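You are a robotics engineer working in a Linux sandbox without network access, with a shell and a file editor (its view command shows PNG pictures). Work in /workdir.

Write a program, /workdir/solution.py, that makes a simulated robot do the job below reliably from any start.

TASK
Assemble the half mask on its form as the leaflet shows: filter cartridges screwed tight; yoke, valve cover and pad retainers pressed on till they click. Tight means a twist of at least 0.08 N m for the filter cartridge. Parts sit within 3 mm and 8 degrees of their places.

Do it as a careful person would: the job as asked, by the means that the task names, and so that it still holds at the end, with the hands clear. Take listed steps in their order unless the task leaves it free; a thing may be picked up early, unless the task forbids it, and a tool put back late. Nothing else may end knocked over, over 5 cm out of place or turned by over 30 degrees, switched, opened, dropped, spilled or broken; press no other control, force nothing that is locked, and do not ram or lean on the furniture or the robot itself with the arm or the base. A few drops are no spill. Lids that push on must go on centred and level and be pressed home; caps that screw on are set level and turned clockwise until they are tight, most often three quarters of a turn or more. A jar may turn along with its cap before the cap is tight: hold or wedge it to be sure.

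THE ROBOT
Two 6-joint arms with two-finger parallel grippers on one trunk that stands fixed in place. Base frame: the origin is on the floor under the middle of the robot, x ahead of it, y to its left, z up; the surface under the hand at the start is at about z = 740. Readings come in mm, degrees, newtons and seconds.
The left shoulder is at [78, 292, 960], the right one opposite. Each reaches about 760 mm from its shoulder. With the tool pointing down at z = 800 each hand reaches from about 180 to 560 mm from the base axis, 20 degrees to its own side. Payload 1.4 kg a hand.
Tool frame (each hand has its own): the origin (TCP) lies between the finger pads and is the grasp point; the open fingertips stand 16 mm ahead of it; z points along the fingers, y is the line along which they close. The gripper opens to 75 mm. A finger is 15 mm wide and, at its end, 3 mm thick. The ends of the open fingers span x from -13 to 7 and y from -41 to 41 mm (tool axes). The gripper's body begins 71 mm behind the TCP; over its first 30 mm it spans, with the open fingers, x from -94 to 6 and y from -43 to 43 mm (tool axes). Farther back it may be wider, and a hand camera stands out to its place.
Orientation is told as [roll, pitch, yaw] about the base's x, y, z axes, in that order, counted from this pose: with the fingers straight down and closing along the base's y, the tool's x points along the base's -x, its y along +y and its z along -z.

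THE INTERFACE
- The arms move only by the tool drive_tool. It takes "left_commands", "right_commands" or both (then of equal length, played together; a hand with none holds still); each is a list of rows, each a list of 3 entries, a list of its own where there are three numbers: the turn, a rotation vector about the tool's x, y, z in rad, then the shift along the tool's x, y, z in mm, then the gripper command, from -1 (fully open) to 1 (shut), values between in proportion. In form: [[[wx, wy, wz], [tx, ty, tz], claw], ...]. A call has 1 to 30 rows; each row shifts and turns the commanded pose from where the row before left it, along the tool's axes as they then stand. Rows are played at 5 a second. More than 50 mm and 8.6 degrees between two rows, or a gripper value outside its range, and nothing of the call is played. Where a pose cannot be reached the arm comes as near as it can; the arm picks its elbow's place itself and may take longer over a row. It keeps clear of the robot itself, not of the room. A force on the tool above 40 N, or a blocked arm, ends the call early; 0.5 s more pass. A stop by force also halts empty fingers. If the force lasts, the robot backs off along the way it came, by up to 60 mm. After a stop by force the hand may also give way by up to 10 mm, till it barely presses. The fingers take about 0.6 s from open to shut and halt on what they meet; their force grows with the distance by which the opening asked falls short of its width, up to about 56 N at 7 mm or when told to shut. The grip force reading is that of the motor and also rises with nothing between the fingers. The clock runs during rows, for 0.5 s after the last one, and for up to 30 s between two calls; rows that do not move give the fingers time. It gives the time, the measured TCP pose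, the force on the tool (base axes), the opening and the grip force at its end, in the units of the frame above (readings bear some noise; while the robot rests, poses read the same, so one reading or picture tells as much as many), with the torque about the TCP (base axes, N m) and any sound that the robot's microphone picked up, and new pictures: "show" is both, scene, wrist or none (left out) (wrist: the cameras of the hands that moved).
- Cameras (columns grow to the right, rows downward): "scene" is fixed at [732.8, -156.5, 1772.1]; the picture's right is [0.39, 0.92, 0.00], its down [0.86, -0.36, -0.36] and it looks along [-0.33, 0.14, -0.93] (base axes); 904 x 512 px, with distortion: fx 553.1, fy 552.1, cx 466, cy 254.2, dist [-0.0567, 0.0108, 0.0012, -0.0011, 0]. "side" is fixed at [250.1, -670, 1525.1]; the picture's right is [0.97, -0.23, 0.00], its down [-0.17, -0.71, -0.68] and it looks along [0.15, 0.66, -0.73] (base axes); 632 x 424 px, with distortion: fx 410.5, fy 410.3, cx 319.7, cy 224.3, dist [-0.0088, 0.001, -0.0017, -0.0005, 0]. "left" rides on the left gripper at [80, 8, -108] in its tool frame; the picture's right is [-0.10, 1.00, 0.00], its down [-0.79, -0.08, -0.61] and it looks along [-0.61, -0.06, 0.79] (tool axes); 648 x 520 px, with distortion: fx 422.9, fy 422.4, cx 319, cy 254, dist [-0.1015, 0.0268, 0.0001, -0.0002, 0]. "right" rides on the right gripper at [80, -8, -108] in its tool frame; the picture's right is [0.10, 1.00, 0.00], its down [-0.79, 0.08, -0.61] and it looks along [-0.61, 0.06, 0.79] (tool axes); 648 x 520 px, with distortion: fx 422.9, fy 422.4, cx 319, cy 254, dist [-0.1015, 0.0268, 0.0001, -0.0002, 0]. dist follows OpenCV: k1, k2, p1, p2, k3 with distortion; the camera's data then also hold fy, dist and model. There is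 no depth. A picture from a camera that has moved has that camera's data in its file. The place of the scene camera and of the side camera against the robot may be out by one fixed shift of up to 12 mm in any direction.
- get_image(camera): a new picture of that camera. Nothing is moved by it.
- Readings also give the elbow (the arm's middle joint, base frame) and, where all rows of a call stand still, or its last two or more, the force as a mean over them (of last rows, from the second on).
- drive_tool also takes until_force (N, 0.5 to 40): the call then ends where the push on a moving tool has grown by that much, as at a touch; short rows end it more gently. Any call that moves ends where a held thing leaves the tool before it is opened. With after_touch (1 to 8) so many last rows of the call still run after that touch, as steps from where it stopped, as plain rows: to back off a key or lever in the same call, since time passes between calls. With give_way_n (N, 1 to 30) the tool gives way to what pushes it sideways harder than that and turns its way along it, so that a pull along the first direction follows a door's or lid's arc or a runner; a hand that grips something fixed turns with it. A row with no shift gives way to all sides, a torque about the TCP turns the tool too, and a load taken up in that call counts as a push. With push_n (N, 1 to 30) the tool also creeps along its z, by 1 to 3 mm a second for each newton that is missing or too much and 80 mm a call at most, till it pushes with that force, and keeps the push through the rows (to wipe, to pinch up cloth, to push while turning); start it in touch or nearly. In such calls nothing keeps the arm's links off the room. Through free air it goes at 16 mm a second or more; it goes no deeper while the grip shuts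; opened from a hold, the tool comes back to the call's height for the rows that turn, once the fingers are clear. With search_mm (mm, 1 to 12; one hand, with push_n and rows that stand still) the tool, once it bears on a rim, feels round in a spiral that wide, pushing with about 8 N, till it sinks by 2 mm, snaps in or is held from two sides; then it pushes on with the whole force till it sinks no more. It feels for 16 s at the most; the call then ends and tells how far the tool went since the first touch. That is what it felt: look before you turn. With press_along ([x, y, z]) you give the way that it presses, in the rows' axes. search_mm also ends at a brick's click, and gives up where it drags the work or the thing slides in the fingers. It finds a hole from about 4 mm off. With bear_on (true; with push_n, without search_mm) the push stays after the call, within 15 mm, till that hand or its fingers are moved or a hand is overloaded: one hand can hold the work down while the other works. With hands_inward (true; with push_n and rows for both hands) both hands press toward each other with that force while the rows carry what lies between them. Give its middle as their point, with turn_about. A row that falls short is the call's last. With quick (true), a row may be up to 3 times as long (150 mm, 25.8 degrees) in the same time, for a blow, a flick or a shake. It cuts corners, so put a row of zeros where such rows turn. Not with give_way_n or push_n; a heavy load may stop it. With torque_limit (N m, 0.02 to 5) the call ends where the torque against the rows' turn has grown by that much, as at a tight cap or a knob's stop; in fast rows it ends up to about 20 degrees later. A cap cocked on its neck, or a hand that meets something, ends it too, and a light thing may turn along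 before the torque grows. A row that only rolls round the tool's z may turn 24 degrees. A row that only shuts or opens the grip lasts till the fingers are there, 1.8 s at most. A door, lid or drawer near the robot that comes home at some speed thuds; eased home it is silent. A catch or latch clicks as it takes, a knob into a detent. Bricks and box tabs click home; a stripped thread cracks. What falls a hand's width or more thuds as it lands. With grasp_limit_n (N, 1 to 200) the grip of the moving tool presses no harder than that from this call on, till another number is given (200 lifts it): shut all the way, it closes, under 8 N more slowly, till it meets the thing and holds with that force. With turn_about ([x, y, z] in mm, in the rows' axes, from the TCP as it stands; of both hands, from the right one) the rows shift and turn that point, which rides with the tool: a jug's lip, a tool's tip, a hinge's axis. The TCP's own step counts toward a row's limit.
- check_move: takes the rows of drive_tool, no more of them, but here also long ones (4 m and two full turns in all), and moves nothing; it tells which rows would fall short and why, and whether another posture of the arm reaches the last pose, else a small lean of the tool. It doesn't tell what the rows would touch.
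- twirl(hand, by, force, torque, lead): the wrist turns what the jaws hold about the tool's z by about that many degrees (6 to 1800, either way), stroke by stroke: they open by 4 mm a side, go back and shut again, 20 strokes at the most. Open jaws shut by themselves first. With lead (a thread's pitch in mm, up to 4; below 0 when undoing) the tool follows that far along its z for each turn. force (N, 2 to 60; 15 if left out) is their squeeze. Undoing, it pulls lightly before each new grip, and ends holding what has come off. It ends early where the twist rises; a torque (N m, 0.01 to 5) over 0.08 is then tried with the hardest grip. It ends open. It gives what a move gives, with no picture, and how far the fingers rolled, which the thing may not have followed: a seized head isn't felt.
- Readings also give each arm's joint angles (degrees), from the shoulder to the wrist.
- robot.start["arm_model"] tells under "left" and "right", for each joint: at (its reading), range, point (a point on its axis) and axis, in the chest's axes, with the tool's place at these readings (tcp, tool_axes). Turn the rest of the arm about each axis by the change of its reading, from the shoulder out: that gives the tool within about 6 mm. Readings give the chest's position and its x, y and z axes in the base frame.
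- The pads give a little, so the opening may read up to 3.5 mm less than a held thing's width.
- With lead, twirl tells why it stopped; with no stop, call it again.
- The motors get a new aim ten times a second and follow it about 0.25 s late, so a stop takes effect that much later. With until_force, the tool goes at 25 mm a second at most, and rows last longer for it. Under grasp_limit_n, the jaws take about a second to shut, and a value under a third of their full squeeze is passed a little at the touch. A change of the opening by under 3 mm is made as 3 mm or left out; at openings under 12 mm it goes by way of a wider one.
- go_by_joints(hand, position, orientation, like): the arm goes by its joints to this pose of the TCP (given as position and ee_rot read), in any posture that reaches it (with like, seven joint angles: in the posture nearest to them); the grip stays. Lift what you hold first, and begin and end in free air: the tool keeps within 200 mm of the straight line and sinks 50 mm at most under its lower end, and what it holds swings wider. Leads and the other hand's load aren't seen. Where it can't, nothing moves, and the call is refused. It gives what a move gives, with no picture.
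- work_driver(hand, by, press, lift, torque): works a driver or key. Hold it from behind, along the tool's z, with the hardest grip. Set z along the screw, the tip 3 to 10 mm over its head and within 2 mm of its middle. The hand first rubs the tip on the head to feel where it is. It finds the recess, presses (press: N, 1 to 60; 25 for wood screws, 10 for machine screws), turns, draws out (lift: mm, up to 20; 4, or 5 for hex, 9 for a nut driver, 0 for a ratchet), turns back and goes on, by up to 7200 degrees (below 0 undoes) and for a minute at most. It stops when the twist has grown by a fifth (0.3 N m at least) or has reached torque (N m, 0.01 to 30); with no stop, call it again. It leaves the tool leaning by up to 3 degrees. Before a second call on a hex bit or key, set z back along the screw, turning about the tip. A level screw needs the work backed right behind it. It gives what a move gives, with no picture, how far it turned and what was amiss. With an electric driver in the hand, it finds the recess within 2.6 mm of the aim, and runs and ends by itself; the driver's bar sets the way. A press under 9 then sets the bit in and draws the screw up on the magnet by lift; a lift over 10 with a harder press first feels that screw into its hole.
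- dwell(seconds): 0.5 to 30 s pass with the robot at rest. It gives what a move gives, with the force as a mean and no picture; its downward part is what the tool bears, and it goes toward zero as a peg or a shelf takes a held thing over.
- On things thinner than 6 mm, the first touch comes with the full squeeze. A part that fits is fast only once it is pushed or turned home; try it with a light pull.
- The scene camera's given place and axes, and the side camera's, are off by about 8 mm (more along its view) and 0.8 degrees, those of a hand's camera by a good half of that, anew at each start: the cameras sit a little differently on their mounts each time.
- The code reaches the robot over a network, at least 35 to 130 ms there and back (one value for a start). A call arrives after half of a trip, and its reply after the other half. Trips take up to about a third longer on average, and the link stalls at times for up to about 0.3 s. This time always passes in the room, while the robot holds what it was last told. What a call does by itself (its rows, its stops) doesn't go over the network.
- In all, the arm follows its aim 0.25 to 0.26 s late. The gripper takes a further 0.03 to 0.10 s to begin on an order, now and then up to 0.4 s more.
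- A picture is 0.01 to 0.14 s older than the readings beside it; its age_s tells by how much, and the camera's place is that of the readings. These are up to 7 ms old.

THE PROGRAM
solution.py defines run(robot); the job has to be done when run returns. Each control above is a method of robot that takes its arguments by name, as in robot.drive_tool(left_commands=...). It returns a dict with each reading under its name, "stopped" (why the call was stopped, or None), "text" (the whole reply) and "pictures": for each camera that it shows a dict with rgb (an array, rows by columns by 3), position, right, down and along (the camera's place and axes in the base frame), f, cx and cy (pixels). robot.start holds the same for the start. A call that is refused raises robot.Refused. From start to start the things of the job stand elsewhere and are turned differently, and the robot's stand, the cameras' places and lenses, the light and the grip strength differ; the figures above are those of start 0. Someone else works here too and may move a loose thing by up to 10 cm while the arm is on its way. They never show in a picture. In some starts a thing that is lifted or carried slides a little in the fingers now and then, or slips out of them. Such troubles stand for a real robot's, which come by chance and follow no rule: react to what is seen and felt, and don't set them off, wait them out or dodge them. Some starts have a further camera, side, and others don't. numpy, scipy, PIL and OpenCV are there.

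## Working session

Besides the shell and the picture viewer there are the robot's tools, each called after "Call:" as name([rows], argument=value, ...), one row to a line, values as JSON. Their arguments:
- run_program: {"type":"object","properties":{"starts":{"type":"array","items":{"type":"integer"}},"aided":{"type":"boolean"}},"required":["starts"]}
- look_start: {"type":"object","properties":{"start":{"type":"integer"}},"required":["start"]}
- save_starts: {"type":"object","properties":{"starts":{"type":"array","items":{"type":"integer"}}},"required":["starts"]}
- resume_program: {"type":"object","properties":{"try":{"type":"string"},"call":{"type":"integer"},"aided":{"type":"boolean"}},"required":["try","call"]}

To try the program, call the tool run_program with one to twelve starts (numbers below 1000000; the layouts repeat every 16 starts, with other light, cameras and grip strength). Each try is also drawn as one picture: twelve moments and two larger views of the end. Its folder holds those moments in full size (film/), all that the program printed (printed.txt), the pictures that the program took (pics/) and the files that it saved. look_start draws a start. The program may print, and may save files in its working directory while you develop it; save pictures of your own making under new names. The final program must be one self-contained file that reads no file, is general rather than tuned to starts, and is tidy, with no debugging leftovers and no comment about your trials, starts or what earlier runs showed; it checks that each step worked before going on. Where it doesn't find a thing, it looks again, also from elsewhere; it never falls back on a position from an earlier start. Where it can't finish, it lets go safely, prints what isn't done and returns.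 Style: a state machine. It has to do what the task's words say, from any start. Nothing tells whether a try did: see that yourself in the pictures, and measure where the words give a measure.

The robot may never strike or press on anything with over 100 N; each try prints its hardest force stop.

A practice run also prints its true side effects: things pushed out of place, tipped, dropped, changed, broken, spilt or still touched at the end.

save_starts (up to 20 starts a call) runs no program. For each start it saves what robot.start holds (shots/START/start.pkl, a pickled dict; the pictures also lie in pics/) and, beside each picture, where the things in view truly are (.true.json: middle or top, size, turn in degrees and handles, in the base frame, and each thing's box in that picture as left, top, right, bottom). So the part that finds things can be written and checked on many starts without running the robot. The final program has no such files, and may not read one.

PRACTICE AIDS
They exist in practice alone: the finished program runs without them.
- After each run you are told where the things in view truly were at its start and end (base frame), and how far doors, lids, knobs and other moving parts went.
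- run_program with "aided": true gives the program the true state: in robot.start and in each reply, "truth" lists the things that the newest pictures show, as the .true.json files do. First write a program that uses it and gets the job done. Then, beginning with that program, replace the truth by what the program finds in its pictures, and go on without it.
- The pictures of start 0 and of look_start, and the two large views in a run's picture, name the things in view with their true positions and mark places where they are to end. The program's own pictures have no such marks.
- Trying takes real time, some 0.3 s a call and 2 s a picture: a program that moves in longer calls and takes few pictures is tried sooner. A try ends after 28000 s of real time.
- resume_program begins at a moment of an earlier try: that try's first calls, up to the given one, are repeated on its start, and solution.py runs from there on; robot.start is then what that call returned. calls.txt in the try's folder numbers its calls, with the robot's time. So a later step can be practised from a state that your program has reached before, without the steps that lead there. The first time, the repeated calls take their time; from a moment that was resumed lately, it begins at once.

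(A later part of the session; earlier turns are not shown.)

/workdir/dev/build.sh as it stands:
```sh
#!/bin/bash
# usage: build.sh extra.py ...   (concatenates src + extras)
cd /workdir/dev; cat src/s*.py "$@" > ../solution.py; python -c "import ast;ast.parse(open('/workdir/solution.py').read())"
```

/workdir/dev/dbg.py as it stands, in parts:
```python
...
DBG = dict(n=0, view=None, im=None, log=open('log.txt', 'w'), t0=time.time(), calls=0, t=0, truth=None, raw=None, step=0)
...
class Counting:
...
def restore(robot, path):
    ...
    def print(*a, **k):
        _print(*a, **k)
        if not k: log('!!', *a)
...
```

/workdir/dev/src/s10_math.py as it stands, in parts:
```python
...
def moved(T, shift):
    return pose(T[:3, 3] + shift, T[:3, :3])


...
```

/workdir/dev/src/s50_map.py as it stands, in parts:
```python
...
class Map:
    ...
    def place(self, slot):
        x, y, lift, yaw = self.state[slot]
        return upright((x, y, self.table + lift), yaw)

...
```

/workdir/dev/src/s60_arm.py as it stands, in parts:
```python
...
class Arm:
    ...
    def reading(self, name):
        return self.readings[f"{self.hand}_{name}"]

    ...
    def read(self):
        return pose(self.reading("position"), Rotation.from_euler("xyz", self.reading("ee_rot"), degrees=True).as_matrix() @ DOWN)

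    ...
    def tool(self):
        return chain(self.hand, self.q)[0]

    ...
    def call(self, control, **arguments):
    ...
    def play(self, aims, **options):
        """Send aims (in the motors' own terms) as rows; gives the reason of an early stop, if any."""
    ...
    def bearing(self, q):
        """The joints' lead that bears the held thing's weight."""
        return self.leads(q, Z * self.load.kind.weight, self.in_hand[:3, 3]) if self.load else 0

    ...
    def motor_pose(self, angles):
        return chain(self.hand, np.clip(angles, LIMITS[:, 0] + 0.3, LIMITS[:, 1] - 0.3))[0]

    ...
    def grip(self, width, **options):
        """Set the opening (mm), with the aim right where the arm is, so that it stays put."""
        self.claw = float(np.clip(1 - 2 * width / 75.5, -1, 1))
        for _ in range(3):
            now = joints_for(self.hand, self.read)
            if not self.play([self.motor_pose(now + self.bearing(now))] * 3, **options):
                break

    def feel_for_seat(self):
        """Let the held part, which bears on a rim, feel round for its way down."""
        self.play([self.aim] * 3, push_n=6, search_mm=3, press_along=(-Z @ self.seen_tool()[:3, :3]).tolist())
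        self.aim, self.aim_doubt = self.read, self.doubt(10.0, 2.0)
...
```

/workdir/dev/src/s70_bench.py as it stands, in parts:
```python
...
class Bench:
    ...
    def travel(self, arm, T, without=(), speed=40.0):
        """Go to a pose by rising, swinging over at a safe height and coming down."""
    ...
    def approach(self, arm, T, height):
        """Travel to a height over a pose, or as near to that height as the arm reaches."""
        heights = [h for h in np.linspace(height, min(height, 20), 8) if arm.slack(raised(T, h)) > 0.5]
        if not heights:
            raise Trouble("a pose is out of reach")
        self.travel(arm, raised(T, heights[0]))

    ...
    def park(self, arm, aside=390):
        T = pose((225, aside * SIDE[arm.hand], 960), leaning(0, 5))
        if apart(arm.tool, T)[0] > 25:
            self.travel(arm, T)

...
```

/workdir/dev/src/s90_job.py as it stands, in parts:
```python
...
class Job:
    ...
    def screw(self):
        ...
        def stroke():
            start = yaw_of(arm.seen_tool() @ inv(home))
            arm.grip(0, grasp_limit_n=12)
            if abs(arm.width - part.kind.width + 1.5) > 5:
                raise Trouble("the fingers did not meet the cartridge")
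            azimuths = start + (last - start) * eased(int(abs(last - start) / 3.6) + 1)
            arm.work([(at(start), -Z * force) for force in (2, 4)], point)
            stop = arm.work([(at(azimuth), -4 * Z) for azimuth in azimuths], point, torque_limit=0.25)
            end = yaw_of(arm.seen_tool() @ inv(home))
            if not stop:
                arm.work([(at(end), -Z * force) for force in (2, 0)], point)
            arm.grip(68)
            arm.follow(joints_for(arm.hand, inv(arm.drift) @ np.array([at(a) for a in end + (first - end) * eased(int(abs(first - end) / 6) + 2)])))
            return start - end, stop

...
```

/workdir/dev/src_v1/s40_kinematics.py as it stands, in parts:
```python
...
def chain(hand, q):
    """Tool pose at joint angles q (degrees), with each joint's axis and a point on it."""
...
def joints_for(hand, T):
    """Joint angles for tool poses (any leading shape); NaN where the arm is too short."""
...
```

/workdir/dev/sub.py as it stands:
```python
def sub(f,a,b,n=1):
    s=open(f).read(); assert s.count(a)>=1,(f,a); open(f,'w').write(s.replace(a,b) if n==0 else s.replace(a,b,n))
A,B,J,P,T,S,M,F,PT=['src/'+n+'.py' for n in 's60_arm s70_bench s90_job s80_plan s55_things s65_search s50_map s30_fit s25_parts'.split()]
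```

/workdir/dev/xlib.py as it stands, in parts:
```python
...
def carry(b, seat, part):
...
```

```bash
cd /workdir/dev; python - <<'E'
from sub import *
sub(A,'''        self.claw = float(np.clip(1 - 2 * width / 75.5, -1, 1))
        for _ in range(3):
            now = joints_for(self.hand, self.read)
            if not self.play([self.motor_pose(now + self.bearing(now))] * 3, **options):
                break
''','''        now = joints_for(self.hand, self.read)
        self.play([self.motor_pose(now + self.bearing(now))])
        self.claw = float(np.clip(1 - 2 * width / 75.5, -1, 1))
        for _ in range(3):
            if not self.play([self.aim] * 3, **options):
                break
''')
sub(J,'part.kind.width + 1.5','part.kind.widths[0] + 1.5')
E
grep -n "==\|!!\|STOPPED\|plan" ../runs/043_start7/log.txt | cut -c1-200 | head -40; grep -n "sight\|==\|!!\|measure\|reply" ../runs/043_start6/log.txt | cut -c1-170 | head -120
```

```text
1:== c0 t0 wall 0 cpu 1 SURVEY facepiece None | 
5:== c6 t19 wall 18 cpu 6 CALIBRATE facepiece None | masfac:614,17,773/180/0
40:== c26 t68 wall 51 cpu 11 CHOOSE facepiece None | masfac:614,17,773/180/0 lea:814,-106,873/-85/0
41:  plan facepiece [612.24  10.2 ] 21.8 right tilt 50.0 w 30.7 spot [305. -90.]
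42:== c26 t68 wall 51 cpu 12 FETCH facepiece right | masfac:614,17,773/180/0 lea:814,-106,873/-85/0
61:== c42 t91 wall 71 cpu 15 STAGE facepiece right | masfac:613,14,792/180/1 lea:814,-106,873/-85/0
69:== c49 t109 wall 116 cpu 41 CHOOSE facepiece right | masfac:306,-88,773/-91/0
70:  plan facepiece [305.23 -89.81] 26.7 right tilt 17.0 w 30.7 spot None
71:== c49 t109 wall 116 cpu 41 FETCH facepiece right | masfac:306,-88,773/-91/0
88:== c63 t155 wall 144 cpu 43 OFFER facepiece right | masfac:306,-88,797/-91/0
105:== c72 t171 wall 160 cpu 44 INSPECT facepiece right | masfac:554,-171,784/-90/0 lea:814,-106,873/-85/0
109:== c73 t171 wall 161 cpu 45 CHOOSE yoke right | masfac:554,-171,783/-90/0 lea:814,-106,873/-85/0
111:  plan yoke [710.07 204.56] 10.6 left tilt 47.0 w 11.5 spot [305. -90.]
112:== c74 t178 wall 164 cpu 45 FETCH yoke left | masfac:554,-171,783/-90/0 lea:814,-106,873/-85/0
114:  t=181 c76 STOPPED stopped in row 5 (left hand): the arm was blocked; the commanded pose is now the measured one
116:!! FETCH: the arm was stopped: stopped in row 5 (left hand): the arm was blocked; the commanded pose is now the measured one
117:== c76 t181 wall 165 cpu 45 RECOVER yoke left | masfac:554,-171,783/-90/0 lea:814,-106,873/-85/0
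118:== c77 t182 wall 166 cpu 45 SURVEY yoke left | masfac:554,-171,783/-90/0 lea:814,-106,873/-85/0
119:  t=184 c78 STOPPED stopped in row 4 (left hand): the arm was blocked; the commanded pose is now the measured one
121:!! SURVEY: the arm was stopped: stopped in row 4 (left hand): the arm was blocked; the commanded pose is now the measured one
123:== c78 t184 wall 167 cpu 45 RECOVER yoke left | masfac:554,-171,783/-90/0 lea:814,-106,873/-85/0
124:== c79 t185 wall 168 cpu 45 SURVEY yoke left | masfac:554,-171,783/-90/0 lea:814,-106,873/-85/0
126:== c83 t195 wall 177 cpu 48 CHOOSE yoke left | masfac:554,-171,783/-90/0
127:  plan yoke [710.07 204.56] 10.6 left tilt 47.0 w 11.5 spot [305. -90.]
128:== c84 t200 wall 180 cpu 48 FETCH yoke left | masfac:554,-171,783/-90/0
137:== c103 t223 wall 197 cpu 51 STAGE yoke left | masfac:554,-171,783/-90/0 stryok:709,214,769/144/2 lea:814,-106,873/-85/0
140:== c110 t240 wall 209 cpu 52 CHOOSE yoke left | masfac:554,-171,783/-90/0
142:  plan yoke [304.28 -89.09] 15.5 right tilt 11.0 w 14.7 spot None
143:== c111 t248 wall 213 cpu 52 FETCH yoke right | masfac:554,-171,783/-90/0
158:== c123 t264 wall 225 cpu 53 OFFER yoke right | masfac:554,-171,783/-90/0 stryok:307,-83,770/93/0
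183:== c140 t287 wall 243 cpu 55 INSPECT yoke right | masfac:554,-171,783/-90/0 stryok:595,-171,813/90/12 lea:814,-106,873/-85/0
187:== c141 t287 wall 244 cpu 55 PRESS yoke right | masfac:554,-171,783/-90/0 stryok:595,-171,809/90/0 lea:814,-106,873/-85/0
225:== c168 t323 wall 269 cpu 57 CHOOSE outlet valve right | masfac:554,-171,783/-90/0 stryok:595,-171,808/90/0 lea:814,-106,873/-85/0
226:  plan outlet valve [460.62 111.38] 25.7 right tilt 29.0 w 9 spot None
227:== c168 t323 wall 269 cpu 57 FETCH outlet valve right | masfac:554,-171,783/-90/0 stryok:595,-171,808/90/0 lea:814,-106,873/-85/0
240:!! FETCH: the fingers met the outlet valve badly, at 17 mm
241:== c178 t337 wall 277 cpu 58 RECOVER outlet valve right | masfac:554,-171,783/-90/0 stryok:595,-171,808/90/0 lea:814,-106,873/-85/0
244:== c180 t341 wall 279 cpu 58 SURVEY outlet valve right | masfac:554,-171,783/-90/0 stryok:595,-171,808/90/0 lea:814,-106,873/-85/0
249:== c186 t358 wall 290 cpu 60 CHOOSE outlet valve right | masfac:554,-171,783/-90/0 stryok:595,-171,808/90/0
251:  plan outlet valve [459.8  113.68] 25.6 right tilt 32.0 w 9 spot None
1:== c0 t0 wall 0 cpu 2 SURVEY facepiece None | 
3:== c6 t18 wall 17 cpu 6 CALIBRATE facepiece None | masfac:584,98,773/-93/0
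22:== c27 t65 wall 47 cpu 10 CHOOSE facepiece None | masfac:584,98,773/-93/0 lea:833,-218,873/-98/0
24:== c28 t71 wall 50 cpu 10 FETCH facepiece left | masfac:584,98,773/-93/0 lea:833,-218,873/-98/0
31:== c42 t90 wall 67 cpu 12 OFFER facepiece left | masfac:583,101,795/-93/0 lea:833,-218,873/-98/0
34:   sight [-2.11 -0.66 32.98] [ 0.2  0.2 -0.5]
38:   sight [ 1.7   1.72 21.07] [-0.  -0.3  0.2]
42:   sight [ 1.19  1.51 22.09] [ 0.2 -0.1  0.2]
46:   sight [-0.14  0.44 19.99] [-0.  -0.   0.1]
49:   sight [-0.17  0.03  0.91] [-0.2 -0.2 -0.2]
50:== c71 t120 wall 98 cpu 15 INSPECT facepiece left | masfac:554,-121,784/-90/0 lea:833,-218,873/-98/0
53:   measure facepiece [-0.66  0.24  0.75]
54:== c72 t120 wall 99 cpu 16 CHOOSE yoke left | masfac:554,-121,783/-90/0 lea:833,-218,873/-98/0
56:== c74 t129 wall 104 cpu 16 FETCH yoke right | masfac:554,-121,783/-90/0 lea:833,-218,873/-98/0
58:== c78 t138 wall 109 cpu 18 CHOOSE yoke right | masfac:554,-121,783/-90/0
60:== c78 t138 wall 110 cpu 18 FETCH yoke right | masfac:554,-121,783/-90/0
67:== c90 t152 wall 121 cpu 19 OFFER yoke right | masfac:554,-121,783/-90/0 stryok:326,114,771/-60/1
70:   sight [ 1.05  2.06 30.18] [-12.2  -0.2   0.2]
74:   sight [-0.27  0.06 16.33] [-12.3   0.2  -0.1]
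77:   sight [ 0.08 -0.73  5.48] [-12.4   0.1   0. ]
78:== c105 t172 wall 138 cpu 21 INSPECT yoke right | masfac:554,-121,783/-90/0 stryok:594,-120,813/-90/12 lea:833,-218,873/-98/0
81:   measure yoke [-0.78 -0.12  2.14]
82:== c106 t172 wall 139 cpu 21 PRESS yoke right | masfac:554,-121,783/-90/0 stryok:595,-121,809/-89/0 lea:833,-218,873/-98/0
89:  t=193 c119 reply {'heard': 'snap'}
94:   measure yoke [-0.02  0.08  0.1 ]
95:== c122 t198 wall 157 cpu 23 CHOOSE outlet valve right | masfac:554,-121,783/-90/0 stryok:595,-121,808/-90/0 lea:833,-218,873/-98/0
97:== c123 t204 wall 160 cpu 23 FETCH outlet valve left | masfac:554,-121,783/-90/0 stryok:595,-121,808/-90/0 lea:833,-218,873/-98/0
106:== c146 t226 wall 175 cpu 25 OFFER outlet valve left | masfac:554,-121,783/-90/0 outval:515,232,770/134/1 stryok:595,-121,808/-90/0
109:   sight [ 0.54 -1.42 26.06] [  0.   -0.8 -35. ]
113:   sight [-1.22 -0.87  9.2 ] [  0.3  -0.4 -35.1]
117:   sight [0.01 0.08 9.99] [ -0.1  -0.2 -35. ]
120:   sight [ 0.52 -0.37  0.37] [ -0.4   0.8 -35. ]
121:== c162 t247 wall 196 cpu 27 INSPECT outlet valve left | masfac:554,-121,783/-90/0 outval:514,-121,820/101/1 stryok:595,-121,808/-90/0 lea:833,-218,873/-98/0
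124:   measure outlet valve [ 0.63 -0.39 -0.05]
125:== c163 t247 wall 198 cpu 27 CHOOSE inlet valve left | masfac:554,-121,783/-90/0 outval:514,-121,820/101/0 stryok:595,-121,808/-90/0 lea:833,-218,873/-98/0
127:== c165 t256 wall 202 cpu 27 FETCH inlet valve right | masfac:554,-121,783/-90/0 outval:514,-121,820/101/0 stryok:595,-121,808/-90/0 lea:833,-218,873/-98/0
133:!! FETCH: the inlet valve slipped out of the fingers
134:== c176 t271 wall 211 cpu 28 RECOVER inlet valve right | masfac:554,-121,783/-90/0 outval:514,-121,820/101/0 stryok:595,-121,808/-90/0 lea:833,-218,873/-98/0
135:== c178 t275 wall 213 cpu 28 SURVEY inlet valve right | masfac:554,-121,783/-90/0 outval:514,-121,820/101/0 stryok:595,-121,808/-90/0 lea:833,-218,873/-98/0
137:== c180 t282 wall 217 cpu 29 CHOOSE inlet valve right | masfac:554,-121,783/-90/0 outval:514,-121,820/101/0 stryok:595,-121,808/-90/0
139:== c180 t282 wall 218 cpu 29 FETCH inlet valve right | masfac:554,-121,783/-90/0 outval:514,-121,820/101/0 stryok:595,-121,808/-90/0
146:== c198 t303 wall 231 cpu 30 OFFER inlet valve right | masfac:554,-121,783/-90/0 inlval:473,25,772/117/0 outval:514,-121,820/101/0 stryok:595,-121,808/-90/0 lea:833,-
149:   sight [-0.54  3.8  26.68] [  0.4  -0.6 -19.8]
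153:   sight [-0.55  1.03 10.15] [  0.   -0.3 -19.9]
157:   sight [ 0.52  0.6  10.02] [ -0.   -0.2 -20. ]
161:   sight [ 0.63  0.14 10.27] [ -0.2   0.1 -19.9]
164:   sight [ 1.25  0.63 -0.6 ] [  0.2   1.3 -19.9]
165:== c219 t327 wall 253 cpu 34 INSPECT inlet valve right | masfac:554,-121,783/-90/0 inlval:556,-81,820/99/1 outval:514,-120,820/101/0 stryok:595,-121,808/-90/0 lea:833
168:   measure inlet valve [-0.08  0.25 -0.03]
169:== c220 t327 wall 254 cpu 34 CHOOSE inlet valve right | masfac:554,-121,783/-90/0 inlval:556,-81,820/99/0 outval:514,-120,820/101/0 stryok:595,-121,808/-90/0 lea:833,
171:== c220 t327 wall 254 cpu 34 FETCH inlet valve right | masfac:554,-121,783/-90/0 inlval:556,-81,820/99/0 outval:514,-120,820/101/0 stryok:595,-121,808/-90/0 lea:833,-
180:== c235 t343 wall 265 cpu 35 OFFER inlet valve right | masfac:554,-121,783/-90/0 inlval:556,-81,820/99/0 inlval:417,10,770/-50/0 outval:514,-120,820/101/0 stryok:595,
183:   sight [ 1.03  1.88 25.76] [  0.7  -1.5 -24.9]
187:   sight [-0.03 -0.21  7.36] [  0.1  -0.1 -25.2]
190:   sight [ 1.69 -0.01  0.29] [ -0.9  -0.1 -25.2]
191:== c248 t360 wall 280 cpu 37 INSPECT inlet valve right | masfac:554,-121,783/-90/0 inlval:556,-81,819/99/0 inlval:557,-161,819/-74/1 outval:515,-121,819/101/0 stryok:
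194:   measure inlet valve [ 0.76 -0.35  0.39]
195:== c249 t360 wall 281 cpu 37 CHOOSE valve cover right | masfac:554,-121,783/-90/0 inlval:556,-81,820/99/0 inlval:557,-161,820/-74/0 outval:515,-121,820/101/0 stryok:5
197:== c249 t360 wall 281 cpu 37 FETCH valve cover right | masfac:554,-121,783/-90/0 inlval:556,-81,820/99/0 inlval:557,-161,820/-74/0 outval:515,-121,820/101/0 stryok:59
204:== c261 t375 wall 291 cpu 38 OFFER valve cover right | masfac:554,-121,783/-90/0 inlval:556,-81,820/99/0 inlval:557,-161,820/-74/0 outval:515,-121,820/101/0 valcov:34
207:   sight [-0.8   1.64 26.13] [ -0.4   0.1 -19.9]
211:   sight [ 0.06  0.66 12.62] [ -0.2   0.5 -20. ]
214:   sight [-0.03 -0.07  1.23] [  0.3  -0.5 -19.7]
215:== c274 t392 wall 306 cpu 39 INSPECT valve cover right | masfac:554,-121,783/-90/0 inlval:556,-81,820/99/0 inlval:557,-161,820/-74/0 outval:515,-121,820/101/0 valcov:
218:   measure valve cover [-0.44  0.09  1.5 ]
219:== c275 t392 wall 308 cpu 40 PRESS valve cover right | masfac:554,-121,783/-90/0 inlval:556,-81,820/99/0 inlval:557,-161,820/-74/0 outval:515,-121,820/101/0 valcov:51
227:  t=409 c288 reply {'heard': 'snap'}
232:   measure valve cover [0.25 0.12 0.31]
233:== c291 t414 wall 324 cpu 41 CHOOSE cartridge right | masfac:554,-121,783/-90/0 inlval:556,-81,820/99/0 inlval:557,-161,820/-74/0 outval:515,-121,820/101/0 valcov:514
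235:== c291 t414 wall 324 cpu 41 FETCH cartridge right | masfac:554,-121,783/-90/0 inlval:556,-81,820/99/0 inlval:557,-161,820/-74/0 outval:515,-121,820/101/0 valcov:514,
237:== c294 t421 wall 328 cpu 42 CHOOSE cartridge right | masfac:554,-121,783/-90/0 inlval:556,-81,820/99/0 inlval:557,-161,820/-74/0 outval:515,-121,820/101/0 valcov:514
239:== c294 t421 wall 329 cpu 42 FETCH cartridge right | masfac:554,-121,783/-90/0 inlval:556,-81,820/99/0 inlval:557,-161,820/-74/0 outval:515,-121,820/101/0 valcov:514,
246:== c306 t433 wall 337 cpu 43 OFFER cartridge right | masfac:554,-121,783/-90/0 inlval:556,-81,820/99/0 inlval:557,-161,820/-74/0 outval:515,-121,820/101/0 valcov:514,
249:   sight [ 1.58  1.27 29.44] [-0.2 -0.3 20. ]
253:   sight [-0.25  1.03 15.17] [ 0.1  0.1 20.1]
257:   sight [ 0.22  0.8  14.54] [ 0.1 -0.1 20. ]
261:   sight [ 0.19  0.03 13.8 ] [ 0.1 -0.1 20.1]
262:== c339 t466 wall 361 cpu 45 INSPECT cartridge right | masfac:554,-121,783/-90/0 inlval:556,-81,820/99/0 inlval:557,-161,820/-74/0 outval:515,-121,820/101/0 valcov:51
265:   measure cartridge [0.86 0.23 5.69]
266:== c340 t466 wall 363 cpu 46 SCREW cartridge right | masfac:554,-121,783/-90/0 inlval:556,-81,820/99/0 inlval:557,-161,820/-74/0 outval:514,-121,820/101/0 valcov:514,
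269:   measure cartridge [0.06 0.51 6.22]
```

```bash
cd /workdir/dev; sed -n 70,82p ../runs/043_start7/calls.txt; ls ../runs/043_start7 | grep -v "^v\|state" ; cat > st.py <<'E'
# offline state loader: from st import *; job = load('043_start7', 74)
import glob,pickle,os,sys
os.makedirs('/tmp/st',exist_ok=True); _cwd=os.getcwd(); os.chdir('/tmp/st')
exec(''.join(open(f).read() for f in sorted(glob.glob('/workdir/dev/src/s*.py'))+['/workdir/dev/dbg.py']))
os.chdir(_cwd)
class R:
    start=None; Refused=RuntimeError
def load(run,n):
    r=R(); job=DBG['job']=restore(r,'/workdir/runs/%s/state_%d.pkl'%(run,n)); return job
E
python - <<'E'
from st import *
job=load('043_start7',74); b=job.bench; a=job.arm; print(a.hand,a.q,a.tool[:3,3])
th=job.thing; k=th.kind; g=k.grips[job.carry.grip]
def follow(path,**k):
    for q in path: print(q.round(0), chain(a.hand,q)[0][:3,3].round(0))
a.follow=follow
b.approach(a,th.place@g,k.height-k.level+45)
for c in (76,77,78,79):
    j=load('043_start7',c); print(c,j.arm.q, j.arm.reading('force'), j.arm.tool[:3,3], j.bench.arms['right'].tool[:3,3])
E
```

```text
70 166.4 s get_image
71 168.0 s drive_tool
72 171.4 s drive_tool
73 171.6 s get_image
74 177.7 s drive_tool
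75 178.9 s drive_tool
76 180.6 s drive_tool
77 182.1 s drive_tool
78 183.5 s drive_tool
79 185.0 s drive_tool
80 185.1 s get_image
81 190.5 s drive_tool
82 194.6 s drive_tool
calls.txt
film
film.png
log.txt
pics
printed.txt
solution.py
left [-23.12 -14.74 120.39  69.54  88.14 -23.97] [225.33 384.14 963.68]
[-23. -15. 120.  70.  88. -24.] [225. 384. 964.]
[-23. -13. 119.  68.  88. -24.] [238. 386. 965.]
[-22. -11. 117.  67.  87. -24.] [254. 387. 965.]
[-21.  -8. 114.  66.  86. -24.] [274. 388. 966.]
[-20.  -4. 111.  63.  85. -24.] [300. 389. 966.]
[-18.   1. 106.  61.  83. -24.] [334. 388. 965.]
[-16.   7. 101.  57.  82. -24.] [375. 385. 962.]
[-14.  13.  95.  54.  80. -25.] [421. 378. 955.]
[-12.  20.  88.  50.  78. -25.] [469. 366. 946.]
[ -9.  28.  82.  46.  76. -25.] [516. 351. 933.]
[ -7.  35.  75.  42.  73. -25.] [559. 331. 918.]
[ -5.  41.  69.  38.  71. -25.] [595. 310. 902.]
[ -3.  47.  64.  35.  70. -25.] [624. 289. 887.]
[ -1.  52.  60.  32.  68. -25.] [646. 270. 873.]
[ -0.  56.  56.  30.  67. -25.] [661. 254. 861.]
[  1.  59.  54.  28.  66. -26.] [672. 242. 852.]
[  2.  61.  52.  27.  66. -26.] [680. 232. 845.]
[  2.  63.  50.  26.  65. -26.] [685. 223. 838.]
[  2.  64.  51.  24.  65. -26.] [685. 223. 826.]
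[  2.  65.  52.  22.  65. -26.] [685. 223. 813.]
76 [-21.    -9.67 115.98  67.99  86.6  -24.44] [-3.3, -1.1, -2.1] [254.72 383.66 965.18] [ 225.14 -389.29  960.42]
77 [-21.19  -9.56 115.92  68.07  86.55 -24.54] [-1.4, -0.6, -0.5] [254.42 384.19 965.07] [ 225.14 -389.29  960.42]
78 [-22.38 -13.16 119.41  68.17  87.51 -24.72] [-3.6, -1.7, -3.4] [236.56 384.78 962.41] [ 225.14 -389.29  960.42]
79 [-22.46 -13.14 119.42  68.18  87.41 -24.8 ] [-1.2, -1.3, -1.3] [236.46 384.79 962.3 ] [ 225.14 -389.29  960.42]
```

```bash
cd /workdir/dev; cat > cfg.py <<'E'
def run(robot):
    robot = Counting(robot); job = DBG['job'] = restore(robot, '/workdir/runs/043_start7/state_76.pkl')
    b, a = job.bench, job.arm
    print(robot.start.keys()); print(robot.r.start['text'])
    print(a.call('dwell', seconds=1)['text'])
    for k in range(3):
        try: b.park(a); b.travel(a, moved(a.tool, (150, -20, 0)))
        except Trouble as e: print(e, DBG['raw']['text'])
E
./build.sh dbg.py cfg.py
```

```text
(no output)
```

Call:
resume_program(try="043_start7", call=76)

```text
start 7: the program ran to its end; ended at 188 s after 4 calls; force stops 0; side effects: none; picture: runs/044_start7/film.png
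truly, at the start (base frame, mm): mask facepiece middle [614.0, 17.0, 773.0], turned 180.0 degrees; inlet valve middle [453.0, 62.0, 748.0], turned -72.0 degrees; inlet valve middle [404.0, -163.0, 748.0], turned -98.0 degrees; outlet valve middle [460.0, 116.0, 748.0], turned -98.0 degrees; dust pad middle [378.0, -573.0, 745.0], turned 83.0 degrees; dust pad middle [476.0, -323.0, 745.0], turned 143.0 degrees; valve cover middle [387.0, 79.0, 752.0], turned -154.0 degrees; strap yoke middle [710.0, 213.0, 746.0], turned 143.0 degrees; filter cartridge middle [431.0, -15.0, 758.0], turned -99.0 degrees; pad retainer middle [395.0, -411.0, 747.0], turned 106.0 degrees; filter cartridge middle [388.0, -266.0, 758.0], turned 74.0 degrees; pad retainer middle [653.0, -435.0, 747.0], turned 107.0 degrees
truly, at the end (base frame, mm): mask facepiece middle [554.0, -171.0, 783.0], turned -90.0 degrees; inlet valve middle [453.0, 62.0, 748.0], turned -72.0 degrees; inlet valve middle [404.0, -163.0, 748.0], turned -98.0 degrees; outlet valve middle [460.0, 116.0, 748.0], turned -98.0 degrees; dust pad middle [378.0, -573.0, 745.0], turned 83.0 degrees; dust pad middle [476.0, -323.0, 745.0], turned 143.0 degrees; valve cover middle [387.0, 79.0, 752.0], turned -154.0 degrees; strap yoke middle [710.0, 213.0, 746.0], turned 143.0 degrees; filter cartridge middle [431.0, -15.0, 758.0], turned -99.0 degrees; pad retainer middle [395.0, -411.0, 747.0], turned 106.0 degrees; filter cartridge middle [388.0, -266.0, 758.0], turned 74.0 degrees; pad retainer middle [653.0, -435.0, 747.0], turned 107.0 degrees
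0.2, 292.0, 1220.9]
right_position: [230.2, -384.5, 958.8]
right_ee_rot: [1.5, -5.8, -3.5]
right_force: [0.1, -0.5, 0.2]
right_mean force: [0.0, 0.05, -0.08]
right_wrist_torque: [0.01, -0.05, -0.03]
right_grip_width: 39.9
right_finger_force: 0.1
right_joint angles: [-24.7, -13.4, 0.0, 120.5, 68.1, 86.5, -21.2]
right_elbow: [21.9, -283.0, 1217.0]
chest position: [-0.1, -0.2, 959.7]
chest axes: [[1.0, 0.0, 0.0], [0.0, 1.0, 0.0], [0.0, 0.0, 1.0]]
stops so far: 1
the arm was stopped: stopped in row 4 (left hand): the arm was blocked; the commanded pose is now the measured one t: 183.6
left_position: [233.4, 383.2, 961.0]
left_ee_rot: [-1.7, -4.8, -0.5]
left_force: [-1.1, -0.6, -1.2]
left_wrist_torque: [0.02, 0.03, 0.0]
left_grip_width: 34.6
left_finger_force: 0.1
left_joint angles: [-23.3, -12.0, 0.0, 119.0, 69.3, 86.6, -23.8]
left_elbow: [27.9, 285.9, 1218.0]
right_position: [230.2, -384.4, 958.8]
right_ee_rot: [1.5, -5.8, -3.4]
right_force: [0.6, -0.4, -0.9]
right_wrist_torque: [0.0, 0.0, -0.03]
right_grip_width: 39.9
right_finger_force: 0.1
right_joint angles: [-24.7, -13.4, 0.0, 120.5, 68.1, 86.5, -21.2]
right_elbow: [21.9, -283.0, 1217.0]
left joints allow a turn about the tool's z of: [100.0, -160.0]
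the left forearm leant on something, up to 22 N
chest position: [-0.1, -0.2, 959.7]
chest axes: [[1.0, 0.0, 0.0], [0.0, 1.0, 0.0], [0.0, 0.0, 1.0]]
stops so far: 2
stopped in row 4 (left hand): the arm was blocked; the commanded pose is now the measured one
the arm was stopped: stopped in row 3 (left hand): the arm was blocked; the commanded pose is now the measured one t: 184.8
left_position: [235.9, 382.7, 961.2]
left_ee_rot: [-1.7, -4.6, -0.6]
left_force: [-0.2, 0.2, -0.5]
left_wrist_torque: [-0.02, 0.02, -0.03]
left_grip_width: 34.6
left_finger_force: 0.0
left_joint angles: [-23.0, -11.4, 0.0, 118.4, 69.4, 86.6, -23.6]
left_elbow: [30.0, 287.1, 1219.0]
right_position: [230.2, -384.5, 958.8]
right_ee_rot: [1.5, -5.8, -3.5]
right_force: [0.6, -0.1, -0.7]
right_wrist_torque: [0.02, 0.01, -0.01]
right_grip_width: 39.9
right_finger_force: 0.2
right_joint angles: [-24.7, -13.4, 0.0, 120.5, 68.1, 86.5, -21.2]
right_elbow: [21.9, -283.0, 1217.0]
left joints allow a turn about the tool's z of: [100.0, -150.0]
the left forearm leant on something, up to 10 N
chest position: [-0.1, -0.2, 959.7]
chest axes: [[1.0, 0.0, 0.0], [0.0, 1.0, 0.0], [0.0, 0.0, 1.0]]
stops so far: 3
stopped in row 3 (left hand): the arm was blocked; the commanded pose is now the measured one
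```

```bash
cd /workdir/runs; ls 044_start7/film 044_start7/pics; head -c 1500 044_start7/printed.txt; grep -l "leant" */printed.txt */log.txt 2>/dev/null; grep -h "leant" 043*/log.txt | cut -c1-250
```

```text
044_start7/film:
00_0s.png
01_15s.png
02_31s.png
03_49s.png
04_61s.png
05_75s.png
06_81s.png
07_98s.png
08_136s.png
09_152s.png
10_171s.png
11_188s.png
dict_keys(['stopped', 'text', 't', 'left_position', 'left_ee_rot', 'left_force', 'left_wrist_torque', 'left_grip_width', 'left_finger_force', 'left_joint angles', 'left_elbow', 'right_position', 'right_ee_rot', 'right_force', 'right_wrist_torque', 'right_grip_width', 'right_finger_force', 'right_joint angles', 'right_elbow', 'chest position', 'chest axes', 'pictures', 'arm_model'])
t: 180.6
left_position: [250.4, 382.3, 963.8]
left_ee_rot: [-2.4, -5.5, -1.7]
left_force: [-3.6, -0.5, -1.4]
left_wrist_torque: [0.0, 0.03, -0.07]
left_grip_width: 34.6
left_finger_force: 0.0
left_joint angles: [-22.1, -9.0, 0.0, 115.8, 69.1, 85.6, -23.8]
left_elbow: [40.2, 292.0, 1220.9]
right_position: [230.2, -384.5, 958.8]
right_ee_rot: [1.5, -5.8, -3.5]
right_force: [0.2, -1.0, -0.2]
right_wrist_torque: [-0.01, -0.02, -0.03]
right_grip_width: 39.9
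right_finger_force: 0.1
right_joint angles: [-24.7, -13.4, 0.0, 120.5, 68.1, 86.5, -21.2]
right_elbow: [21.9, -283.0, 1217.0]
left joints allow a turn about the tool's z of: [100.0, -150.0]
the left forearm leant on something, up to 25 N
chest position: [-0.1, -0.2, 959.7]
chest axes: [[1.0, 0.0, 0.0], [0.0, 1.0, 0.0], [0.0, 0.0, 1.0]]
stops so far: 1
stopped in row 5 (left hand): the arm was blocked; the commanded pose is now the measured one
t: 182.3
left_position: [250.1, 382.8, 963.8]
left_ee_rot: [-2.4, -5.5, -1.7]
left_force: [0.8, 0.1, 0.3]
left_mean force: [0.28, -0.2, 0.34]
left_wrist_torque: [-0.01, 0.02, 0.04]
left_grip_width: 34.6
left_fi044_start7/printed.txt
043_start7/log.txt
044_start7/log.txt
  t=5 c1 reply {'the left forearm leant on something, up to 4 N': ''}
  t=8 c2 reply {'the left forearm leant on something, up to 4 N': ''}
  t=49 c17 reply {'the left forearm leant on something, up to 5 N': ''}
  t=50 c18 reply {'the left forearm leant on something, up to 5 N': ''}
  t=55 c19 reply {'the left forearm leant on something, up to 5 N': ''}
  t=58 c21 reply {'the left forearm leant on something, up to 4 N': ''}
  t=61 c22 reply {'the left forearm leant on something, up to 5 N': ''}
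  t=63 c24 reply {'the left forearm leant on something, up to 4 N': ''}
  t=68 c25 reply {'the left forearm leant on something, up to 5 N': ''}
  t=71 c27 reply {'the left forearm leant on something, up to 4 N': ''}
  t=76 c28 reply {'the left forearm leant on something, up to 5 N': ''}
  t=78 c30 reply {'the left forearm leant on something, up to 4 N': ''}
  t=79 c31 reply {'the left forearm leant on something, up to 4 N': ''}
  t=80 c33 reply {'the left forearm leant on something, up to 4 N': ''}
  t=81 c34 reply {'the left forearm leant on something, up to 5 N': ''}
  t=82 c35 reply {'the left forearm leant on something, up to 4 N': ''}
  t=83 c36 reply {'the left forearm leant on something, up to 4 N': ''}
  t=85 c38 reply {'the left forearm leant on something, up to 4 N': ''}
  t=87 c39 reply {'the left forearm leant on something, up to 5 N': ''}
  t=88 c40 reply {'the left forearm leant on something, up to 5 N': ''}
  t=91 c41 reply {'the left forearm leant on something, up to 5 N': ''}
  t=98 c43 reply {'the left forearm leant on something, up to 5 N': ''}
  t=100 c44 reply {'the left forearm leant on something, up to 5 N': ''}
  t=104 c46 reply {'the left forearm leant on something, up to 5 N': ''}
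  t=105 c47 reply {'the left forearm leant on something, up to 6 N': ''}
  t=109 c48 reply {'the left forearm leant on something, up to 6 N': ''}
  t=136 c50 reply {'the left forearm leant on something, up to 5 N': ''}
  t=142 c51 reply {'the left forearm leant on something, up to 5 N': ''}
  t=144 c53 reply {'the left forearm leant on something, up to 4 N': ''}
  t=145 c54 reply {'the left forearm leant on something, up to 4 N': ''}
  t=146 c56 reply {'the left forearm leant on something, up to 4 N': ''}
  t=147 c57 reply {'the left forearm leant on something, up to 4 N': ''}
  t=149 c59 reply {'the left forearm leant on something, up to 4 N': ''}
  t=151 c60 reply {'the left forearm leant on something, up to 5 N': ''}
  t=152 c61 reply {'the left forearm leant on something, up to 5 N': ''}
  t=155 c62 reply {'the left forearm leant on something, up to 5 N': ''}
  t=160 c64 reply {'the left forearm leant on something, up to 5 N': ''}
  t=162 c66 reply {'the left forearm leant on something, up to 4 N': ''}
  t=162 c67 reply {'the left forearm leant on something, up to 4 N': ''}
  t=166 c69 reply {'the left forearm leant on something, up to 4 N': ''}
  t=168 c71 reply {'the left forearm leant on something, up to 5 N': ''}
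  t=171 c72 reply {'the left forearm leant on something, up to 5 N': ''}
  t=178 c74 reply {'the left forearm leant on something, up to 5 N': ''}
  t=179 c75 reply {'the left forearm leant on something, up to 4 N': ''}
  t=181 c76 reply {'the left forearm leant on something, up to 25 N': '', 'stopped in row 5 (left hand)': 'the arm was blocked; the commanded pose is now the measured one'}
  t=184 c78 reply {'the left forearm leant on something, up to 21 N': '', 'stopped in row 4 (left hand)': 'the arm was blocked; the commanded pose is now the measured one'}
  t=248 c111 reply {'the left forearm leant on something, up to 12 N': ''}
  t=249 c112 reply {'the left forearm leant on something, up to 7 N': ''}
  t=254 c113 reply {'the left forearm leant on something, up to 7 N': ''}
  t=256 c115 reply {'the left forearm leant on something, up to 7 N': ''}
  t=257 c116 reply {'the left forearm leant on something, up to 7 N': ''}
  t=258 c118 reply {'the left forearm leant on something, up to 6 N': ''}
  t=259 c119 reply {'the left forearm leant on something, up to 7 N': ''}
  t=261 c121 reply {'the left forearm leant on something, up to 7 N': ''}
  t=264 c122 reply {'the left forearm leant on something, up to 7 N': ''}
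  t=269 c124 reply {'the left forearm leant on something, up to 8 N': ''}
  t=271 c126 reply {'the left forearm leant on something, up to 7 N': ''}
  t=272 c127 reply {'the left forearm leant on something, up to 7 N': ''}
  t=272 c128 reply {'the left forearm leant on something, up to 7 N': ''}
  t=273 c129 reply {'the left forearm leant on something, up to 7 N': ''}
  t=274 c130 reply {'the left forearm leant on something, up to 7 N': ''}
  t=275 c131 reply {'the left forearm leant on something, up to 7 N': ''}
  t=276 c132 reply {'the left forearm leant on something, up to 7 N': ''}
  t=277 c133 reply {'the left forearm leant on something, up to 6 N': ''}
  t=278 c134 reply {'the left forearm leant on something, up to 7 N': ''}
  t=279 c135 reply {'the left forearm leant on something, up to 7 N': ''}
  t=282 c137 reply {'the left forearm leant on something, up to 7 N': ''}
  t=283 c139 reply {'the left forearm leant on something, up to 7 N': ''}
  t=287 c140 reply {'the left forearm leant on something, up to 7 N': ''}
  t=289 c142 reply {'the left forearm leant on something, up to 7 N': ''}
  t=295 c143 reply {'the left forearm leant on something, up to 7 N': ''}
  t=296 c145 reply {'the left forearm leant on something, up to 7 N': ''}
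  t=297 c146 reply {'the left forearm leant on something, up to 7 N': ''}
  t=298 c147 reply {'the left forearm leant on something, up to 7 N': ''}
  t=299 c148 reply {'the left forearm leant on something, up to 6 N': ''}
  t=300 c150 reply {'the left forearm leant on something, up to 6 N': ''}
  t=301 c151 reply {'the left forearm leant on something, up to 7 N': ''}
  t=302 c152 reply {'the left forearm leant on something, up to 7 N': ''}
  t=303 c153 reply {'the left forearm leant on something, up to 7 N': ''}
  t=304 c154 reply {'the left forearm leant on something, up to 6 N': ''}
  t=305 c155 reply {'the left forearm leant on something, up to 6 N': ''}
  t=306 c156 reply {'the left forearm leant on something, up to 7 N': ''}
  t=307 c157 reply {'the left forearm leant on something, up to 6 N': ''}
  t=308 c158 reply {'the left forearm leant on something, up to 6 N': ''}
  t=308 c159 reply {'the left forearm leant on something, up to 7 N': ''}
  t=310 c160 reply {'the left forearm leant on something, up to 8 N': ''}
  t=312 c161 reply {'the left forearm leant on something, up to 8 N': ''}
  t=313 c162 reply {'the left forearm leant on something, up to 8 N': ''}
  t=315 c163 reply {'the left forearm leant on something, up to 8 N': ''}
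  t=316 c164 reply {'the left forearm leant on something, up to 7 N': ''}
  t=318 c165 reply {'the left forearm leant on something, up to 7 N': '', 'heard': 'snap'}
  t=321 c166 reply {'the left forearm leant on something, up to 7 N': ''}
  t=323 c167 reply {'the left forearm leant on something, up to 7 N': ''}
  t=325 c169 reply {'the left forearm leant on something, up to 7 N': ''}
  t=331 c170 reply {'the left forearm leant on something, up to 7 N': ''}
  t=333 c172 reply {'the left forearm leant on something, up to 7 N': ''}
  t=334 c173 reply {'the left forearm leant on something, up to 6 N': ''}
  t=335 c175 reply {'the left forearm leant on something, up to 6 N': ''}
  t=336 c176 reply {'the left forearm leant on something, up to 6 N': ''}
  t=337 c178 reply {'the left forearm leant on something, up to 6 N': ''}
  t=338 c179 reply {'the left forearm leant on something, up to 6 N': ''}
  t=341 c180 reply {'the left forearm leant on something, up to 7 N': ''}
  t=348 c181 reply {'the left forearm leant on something, up to 7 N': ''}
  t=349 c182 reply {'the left forearm leant on something, up to 7 N': ''}
  t=354 c184 reply {'the left forearm leant on something, up to 6 N': ''}
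  t=364 c187 reply {'the left forearm leant on something, up to 11 N': ''}
  t=365 c188 reply {'the left forearm leant on something, up to 9 N': ''}
  t=370 c189 reply {'the left forearm leant on something, up to 10 N': ''}
  t=371 c191 reply {'the left forearm leant on something, up to 10 N': ''}
  t=372 c192 reply {'the left forearm leant on something, up to 10 N': ''}
  t=373 c194 reply {'the left forearm leant on something, up to 9 N': ''}
  t=374 c195 reply {'the left forearm leant on something, up to 10 N': ''}
  t=375 c196 reply {'the left forearm leant on something, up to 10 N': ''}
  t=376 c197 reply {'the left forearm leant on something, up to 10 N': ''}
  t=377 c199 reply {'the left forearm leant on something, up to 10 N': ''}
  t=378 c200 reply {'the left forearm leant on something, up to 10 N': ''}
  t=382 c201 reply {'the left forearm leant on something, up to 10 N': ''}
  t=388 c202 reply {'the left forearm leant on something, up to 10 N': ''}
  t=389 c203 reply {'the left forearm leant on something, up to 10 N': ''}
  t=394 c205 reply {'the left forearm leant on something, up to 10 N': ''}
  t=404 c208 reply {'the left forearm leant on something, up to 10 N': ''}
  t=405 c209 reply {'the left forearm leant on something, up to 9 N': ''}
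  t=410 c210 reply {'the left forearm leant on something, up to 9 N': ''}
  t=411 c212 reply {'the left forearm leant on something, up to 9 N': ''}
  t=412 c213 reply {'the left forearm leant on something, up to 9 N': ''}
  t=413 c215 reply {'the left forearm leant on something, up to 9 N': ''}
  t=414 c216 reply {'the left forearm leant on something, up to 9 N': ''}
  t=416 c218 reply {'the left forearm leant on something, up to 9 N': ''}
  t=417 c219 reply {'the left forearm leant on something, up to 9 N': ''}
  t=420 c220 reply {'the left forearm leant on something, up to 9 N': ''}
  t=427 c221 reply {'the left forearm leant on something, up to 10 N': ''}
  t=428 c222 reply {'the left forearm leant on something, up to 9 N': ''}
  t=433 c224 reply {'the left forearm leant on something, up to 9 N': ''}
  t=443 c227 reply {'the left forearm leant on something, up to 9 N': ''}
  t=444 c228 reply {'the left forearm leant on something, up to 8 N': ''}
  t=449 c229 reply {'the left forearm leant on something, up to 9 N': ''}
  t=450 c231 reply {'the left forearm leant on something, up to 9 N': ''}
  t=451 c232 reply {'the left forearm leant on something, up to 9 N': ''}
  t=452 c234 reply {'the left forearm leant on something, up to 8 N': ''}
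  t=453 c235 reply {'the left forearm leant on something, up to 9 N': ''}
  t=455 c237 reply {'the left forearm leant on something, up to 9 N': ''}
  t=458 c238 reply {'the left forearm leant on something, up to 9 N': ''}
  t=464 c240 reply {'the left forearm leant on something, up to 10 N': ''}
  t=465 c242 reply {'the left forearm leant on something, up to 9 N': ''}
  t=466 c243 reply {'the left forearm leant on something, up to 9 N': ''}
  t=467 c245 reply {'the left forearm leant on something, up to 9 N': ''}
  t=468 c246 reply {'the left forearm leant on something, up to 9 N': ''}
  t=469 c247 reply {'the left forearm leant on something, up to 9 N': ''}
  t=470 c248 reply {'the left forearm leant on something, up to 9 N': ''}
  t=471 c249 reply {'the left forearm leant on something, up to 9 N': ''}
  t=472 c250 reply {'the left forearm leant on something, up to 9 N': ''}
  t=472 c251 reply {'the left forearm leant on something, up to 9 N': ''}
  t=473 c252 reply {'the left forearm leant on something, up to 9 N': ''}
  t=474 c253 reply {'the left forearm leant on something, up to 9 N': ''}
  t=475 c254 reply {'the left forearm leant on something, up to 8 N': ''}
  t=476 c256 reply {'the left forearm leant on something, up to 9 N': ''}
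  t=477 c257 reply {'the left forearm leant on something, up to 8 N': ''}
  t=480 c259 reply {'the left forearm leant on something, up to 10 N': ''}
  t=483 c261 reply {'the left forearm leant on something, up to 9 N': ''}
  t=484 c262 reply {'the left forearm leant on something, up to 9 N': ''}
  t=484 c263 reply {'the left forearm leant on something, up to 9 N': ''}
  t=487 c265 reply {'the left forearm leant on something, up to 10 N': ''}
  t=490 c267 reply {'the left forearm leant on something, up to 10 N': ''}
  t=491 c268 reply {'the left forearm leant on something, up to 9 N': ''}
  t=492 c269 reply {'the left forearm leant on something, up to 9 N': ''}
  t=493 c270 reply {'the left forearm leant on something, up to 9 N': ''}
  t=493 c271 reply {'the left forearm leant on something, up to 9 N': ''}
  t=494 c272 reply {'the left forearm leant on something, up to 9 N': ''}
  t=495 c273 reply {'the left forearm leant on something, up to 9 N': ''}
  t=496 c274 reply {'the left forearm leant on something, up to 9 N': ''}
  t=497 c275 reply {'the left forearm leant on something, up to 9 N': ''}
  t=498 c276 reply {'the left forearm leant on something, up to 9 N': ''}
  t=499 c277 reply {'the left forearm leant on something, up to 9 N': ''}
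  t=500 c279 reply {'the left forearm leant on something, up to 9 N': ''}
  t=501 c280 reply {'the left forearm leant on something, up to 9 N': ''}
  t=502 c281 reply {'the left forearm leant on something, up to 9 N': ''}
  t=503 c282 reply {'the left forearm leant on something, up to 9 N': ''}
  t=505 c284 reply {'the left forearm leant on something, up to 9 N': ''}
  t=508 c286 reply {'the left forearm leant on something, up to 9 N': ''}
  t=509 c287 reply {'the left forearm leant on something, up to 9 N': ''}
  t=510 c288 reply {'the left forearm leant on something, up to 9 N': ''}
  t=513 c290 reply {'the left forearm leant on something, up to 10 N': ''}
  t=515 c292 reply {'the left forearm leant on something, up to 9 N': ''}
  t=516 c293 reply {'the left forearm leant on something, up to 9 N': ''}
  t=517 c294 reply {'the left forearm leant on something, up to 9 N': ''}
  t=518 c295 reply {'the left forearm leant on something, up to 9 N': ''}
  t=519 c296 reply {'the left forearm leant on something, up to 9 N': ''}
  t=520 c297 reply {'the left forearm leant on something, up to 9 N': ''}
  t=521 c298 reply {'the left forearm leant on something, up to 9 N': ''}
  t=523 c300 reply {'the left forearm leant on something, up to 10 N': ''}
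  t=526 c302 reply {'the left forearm leant on something, up to 10 N': ''}
  t=527 c303 reply {'the left forearm leant on something, up to 9 N': ''}
  t=528 c304 reply {'the left forearm leant on something, up to 9 N': ''}
  t=529 c305 reply {'the left forearm leant on something, up to 9 N': ''}
  t=530 c306 reply {'the left forearm leant on something, up to 9 N': ''}
  t=531 c308 reply {'the left forearm leant on something, up to 9 N': ''}
  t=532 c309 reply {'the left forearm leant on something, up to 9 N': ''}
  t=533 c310 reply {'the left forearm leant on something, up to 9 N': ''}
  t=534 c311 reply {'the left forearm leant on something, up to 9 N': ''}
  t=534 c312 reply {'the left forearm leant on something, up to 9 N': ''}
  t=535 c313 reply {'the left forearm leant on something, up to 9 N': ''}
  t=538 c315 reply {'the left forearm leant on something, up to 10 N': ''}
  t=540 c317 reply {'the left forearm leant on something, up to 9 N': ''}
  t=543 c318 reply {'the left forearm leant on something, up to 9 N': ''}
  t=546 c320 reply {'the left forearm leant on something, up to 9 N': ''}
  t=549 c321 reply {'the left forearm leant on something, up to 10 N': ''}
  t=550 c323 reply {'the left forearm leant on something, up to 9 N': ''}
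  t=551 c324 reply {'the left forearm leant on something, up to 9 N': ''}
  t=552 c326 reply {'the left forearm leant on something, up to 9 N': ''}
  t=552 c327 reply {'the left forearm leant on something, up to 9 N': ''}
  t=554 c329 reply {'the left forearm leant on something, up to 9 N': ''}
  t=556 c330 reply {'the left forearm leant on something, up to 9 N': ''}
  t=559 c331 reply {'the left forearm leant on something, up to 9 N': ''}
  t=564 c332 reply {'the left forearm leant on something, up to 10 N': ''}
  t=568 c334 reply {'the left forearm leant on something, up to 9 N': ''}
  t=578 c337 reply {'the left forearm leant on something, up to 12 N': ''}
  t=579 c338 reply {'the left forearm leant on something, up to 11 N': ''}
  t=583 c339 reply {'the left forearm leant on something, up to 11 N': ''}
  t=584 c341 reply {'the left forearm leant on something, up to 11 N': ''}
  t=585 c342 reply {'the left forearm leant on something, up to 10 N': ''}
  t=586 c344 reply {'the left forearm leant on something, up to 10 N': ''}
  t=587 c345 reply {'the left forearm leant on something, up to 10 N': ''}
  t=588 c347 reply {'the left forearm leant on something, up to 10 N': ''}ls: cannot access '044_start7/pics': No such file or directory
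```

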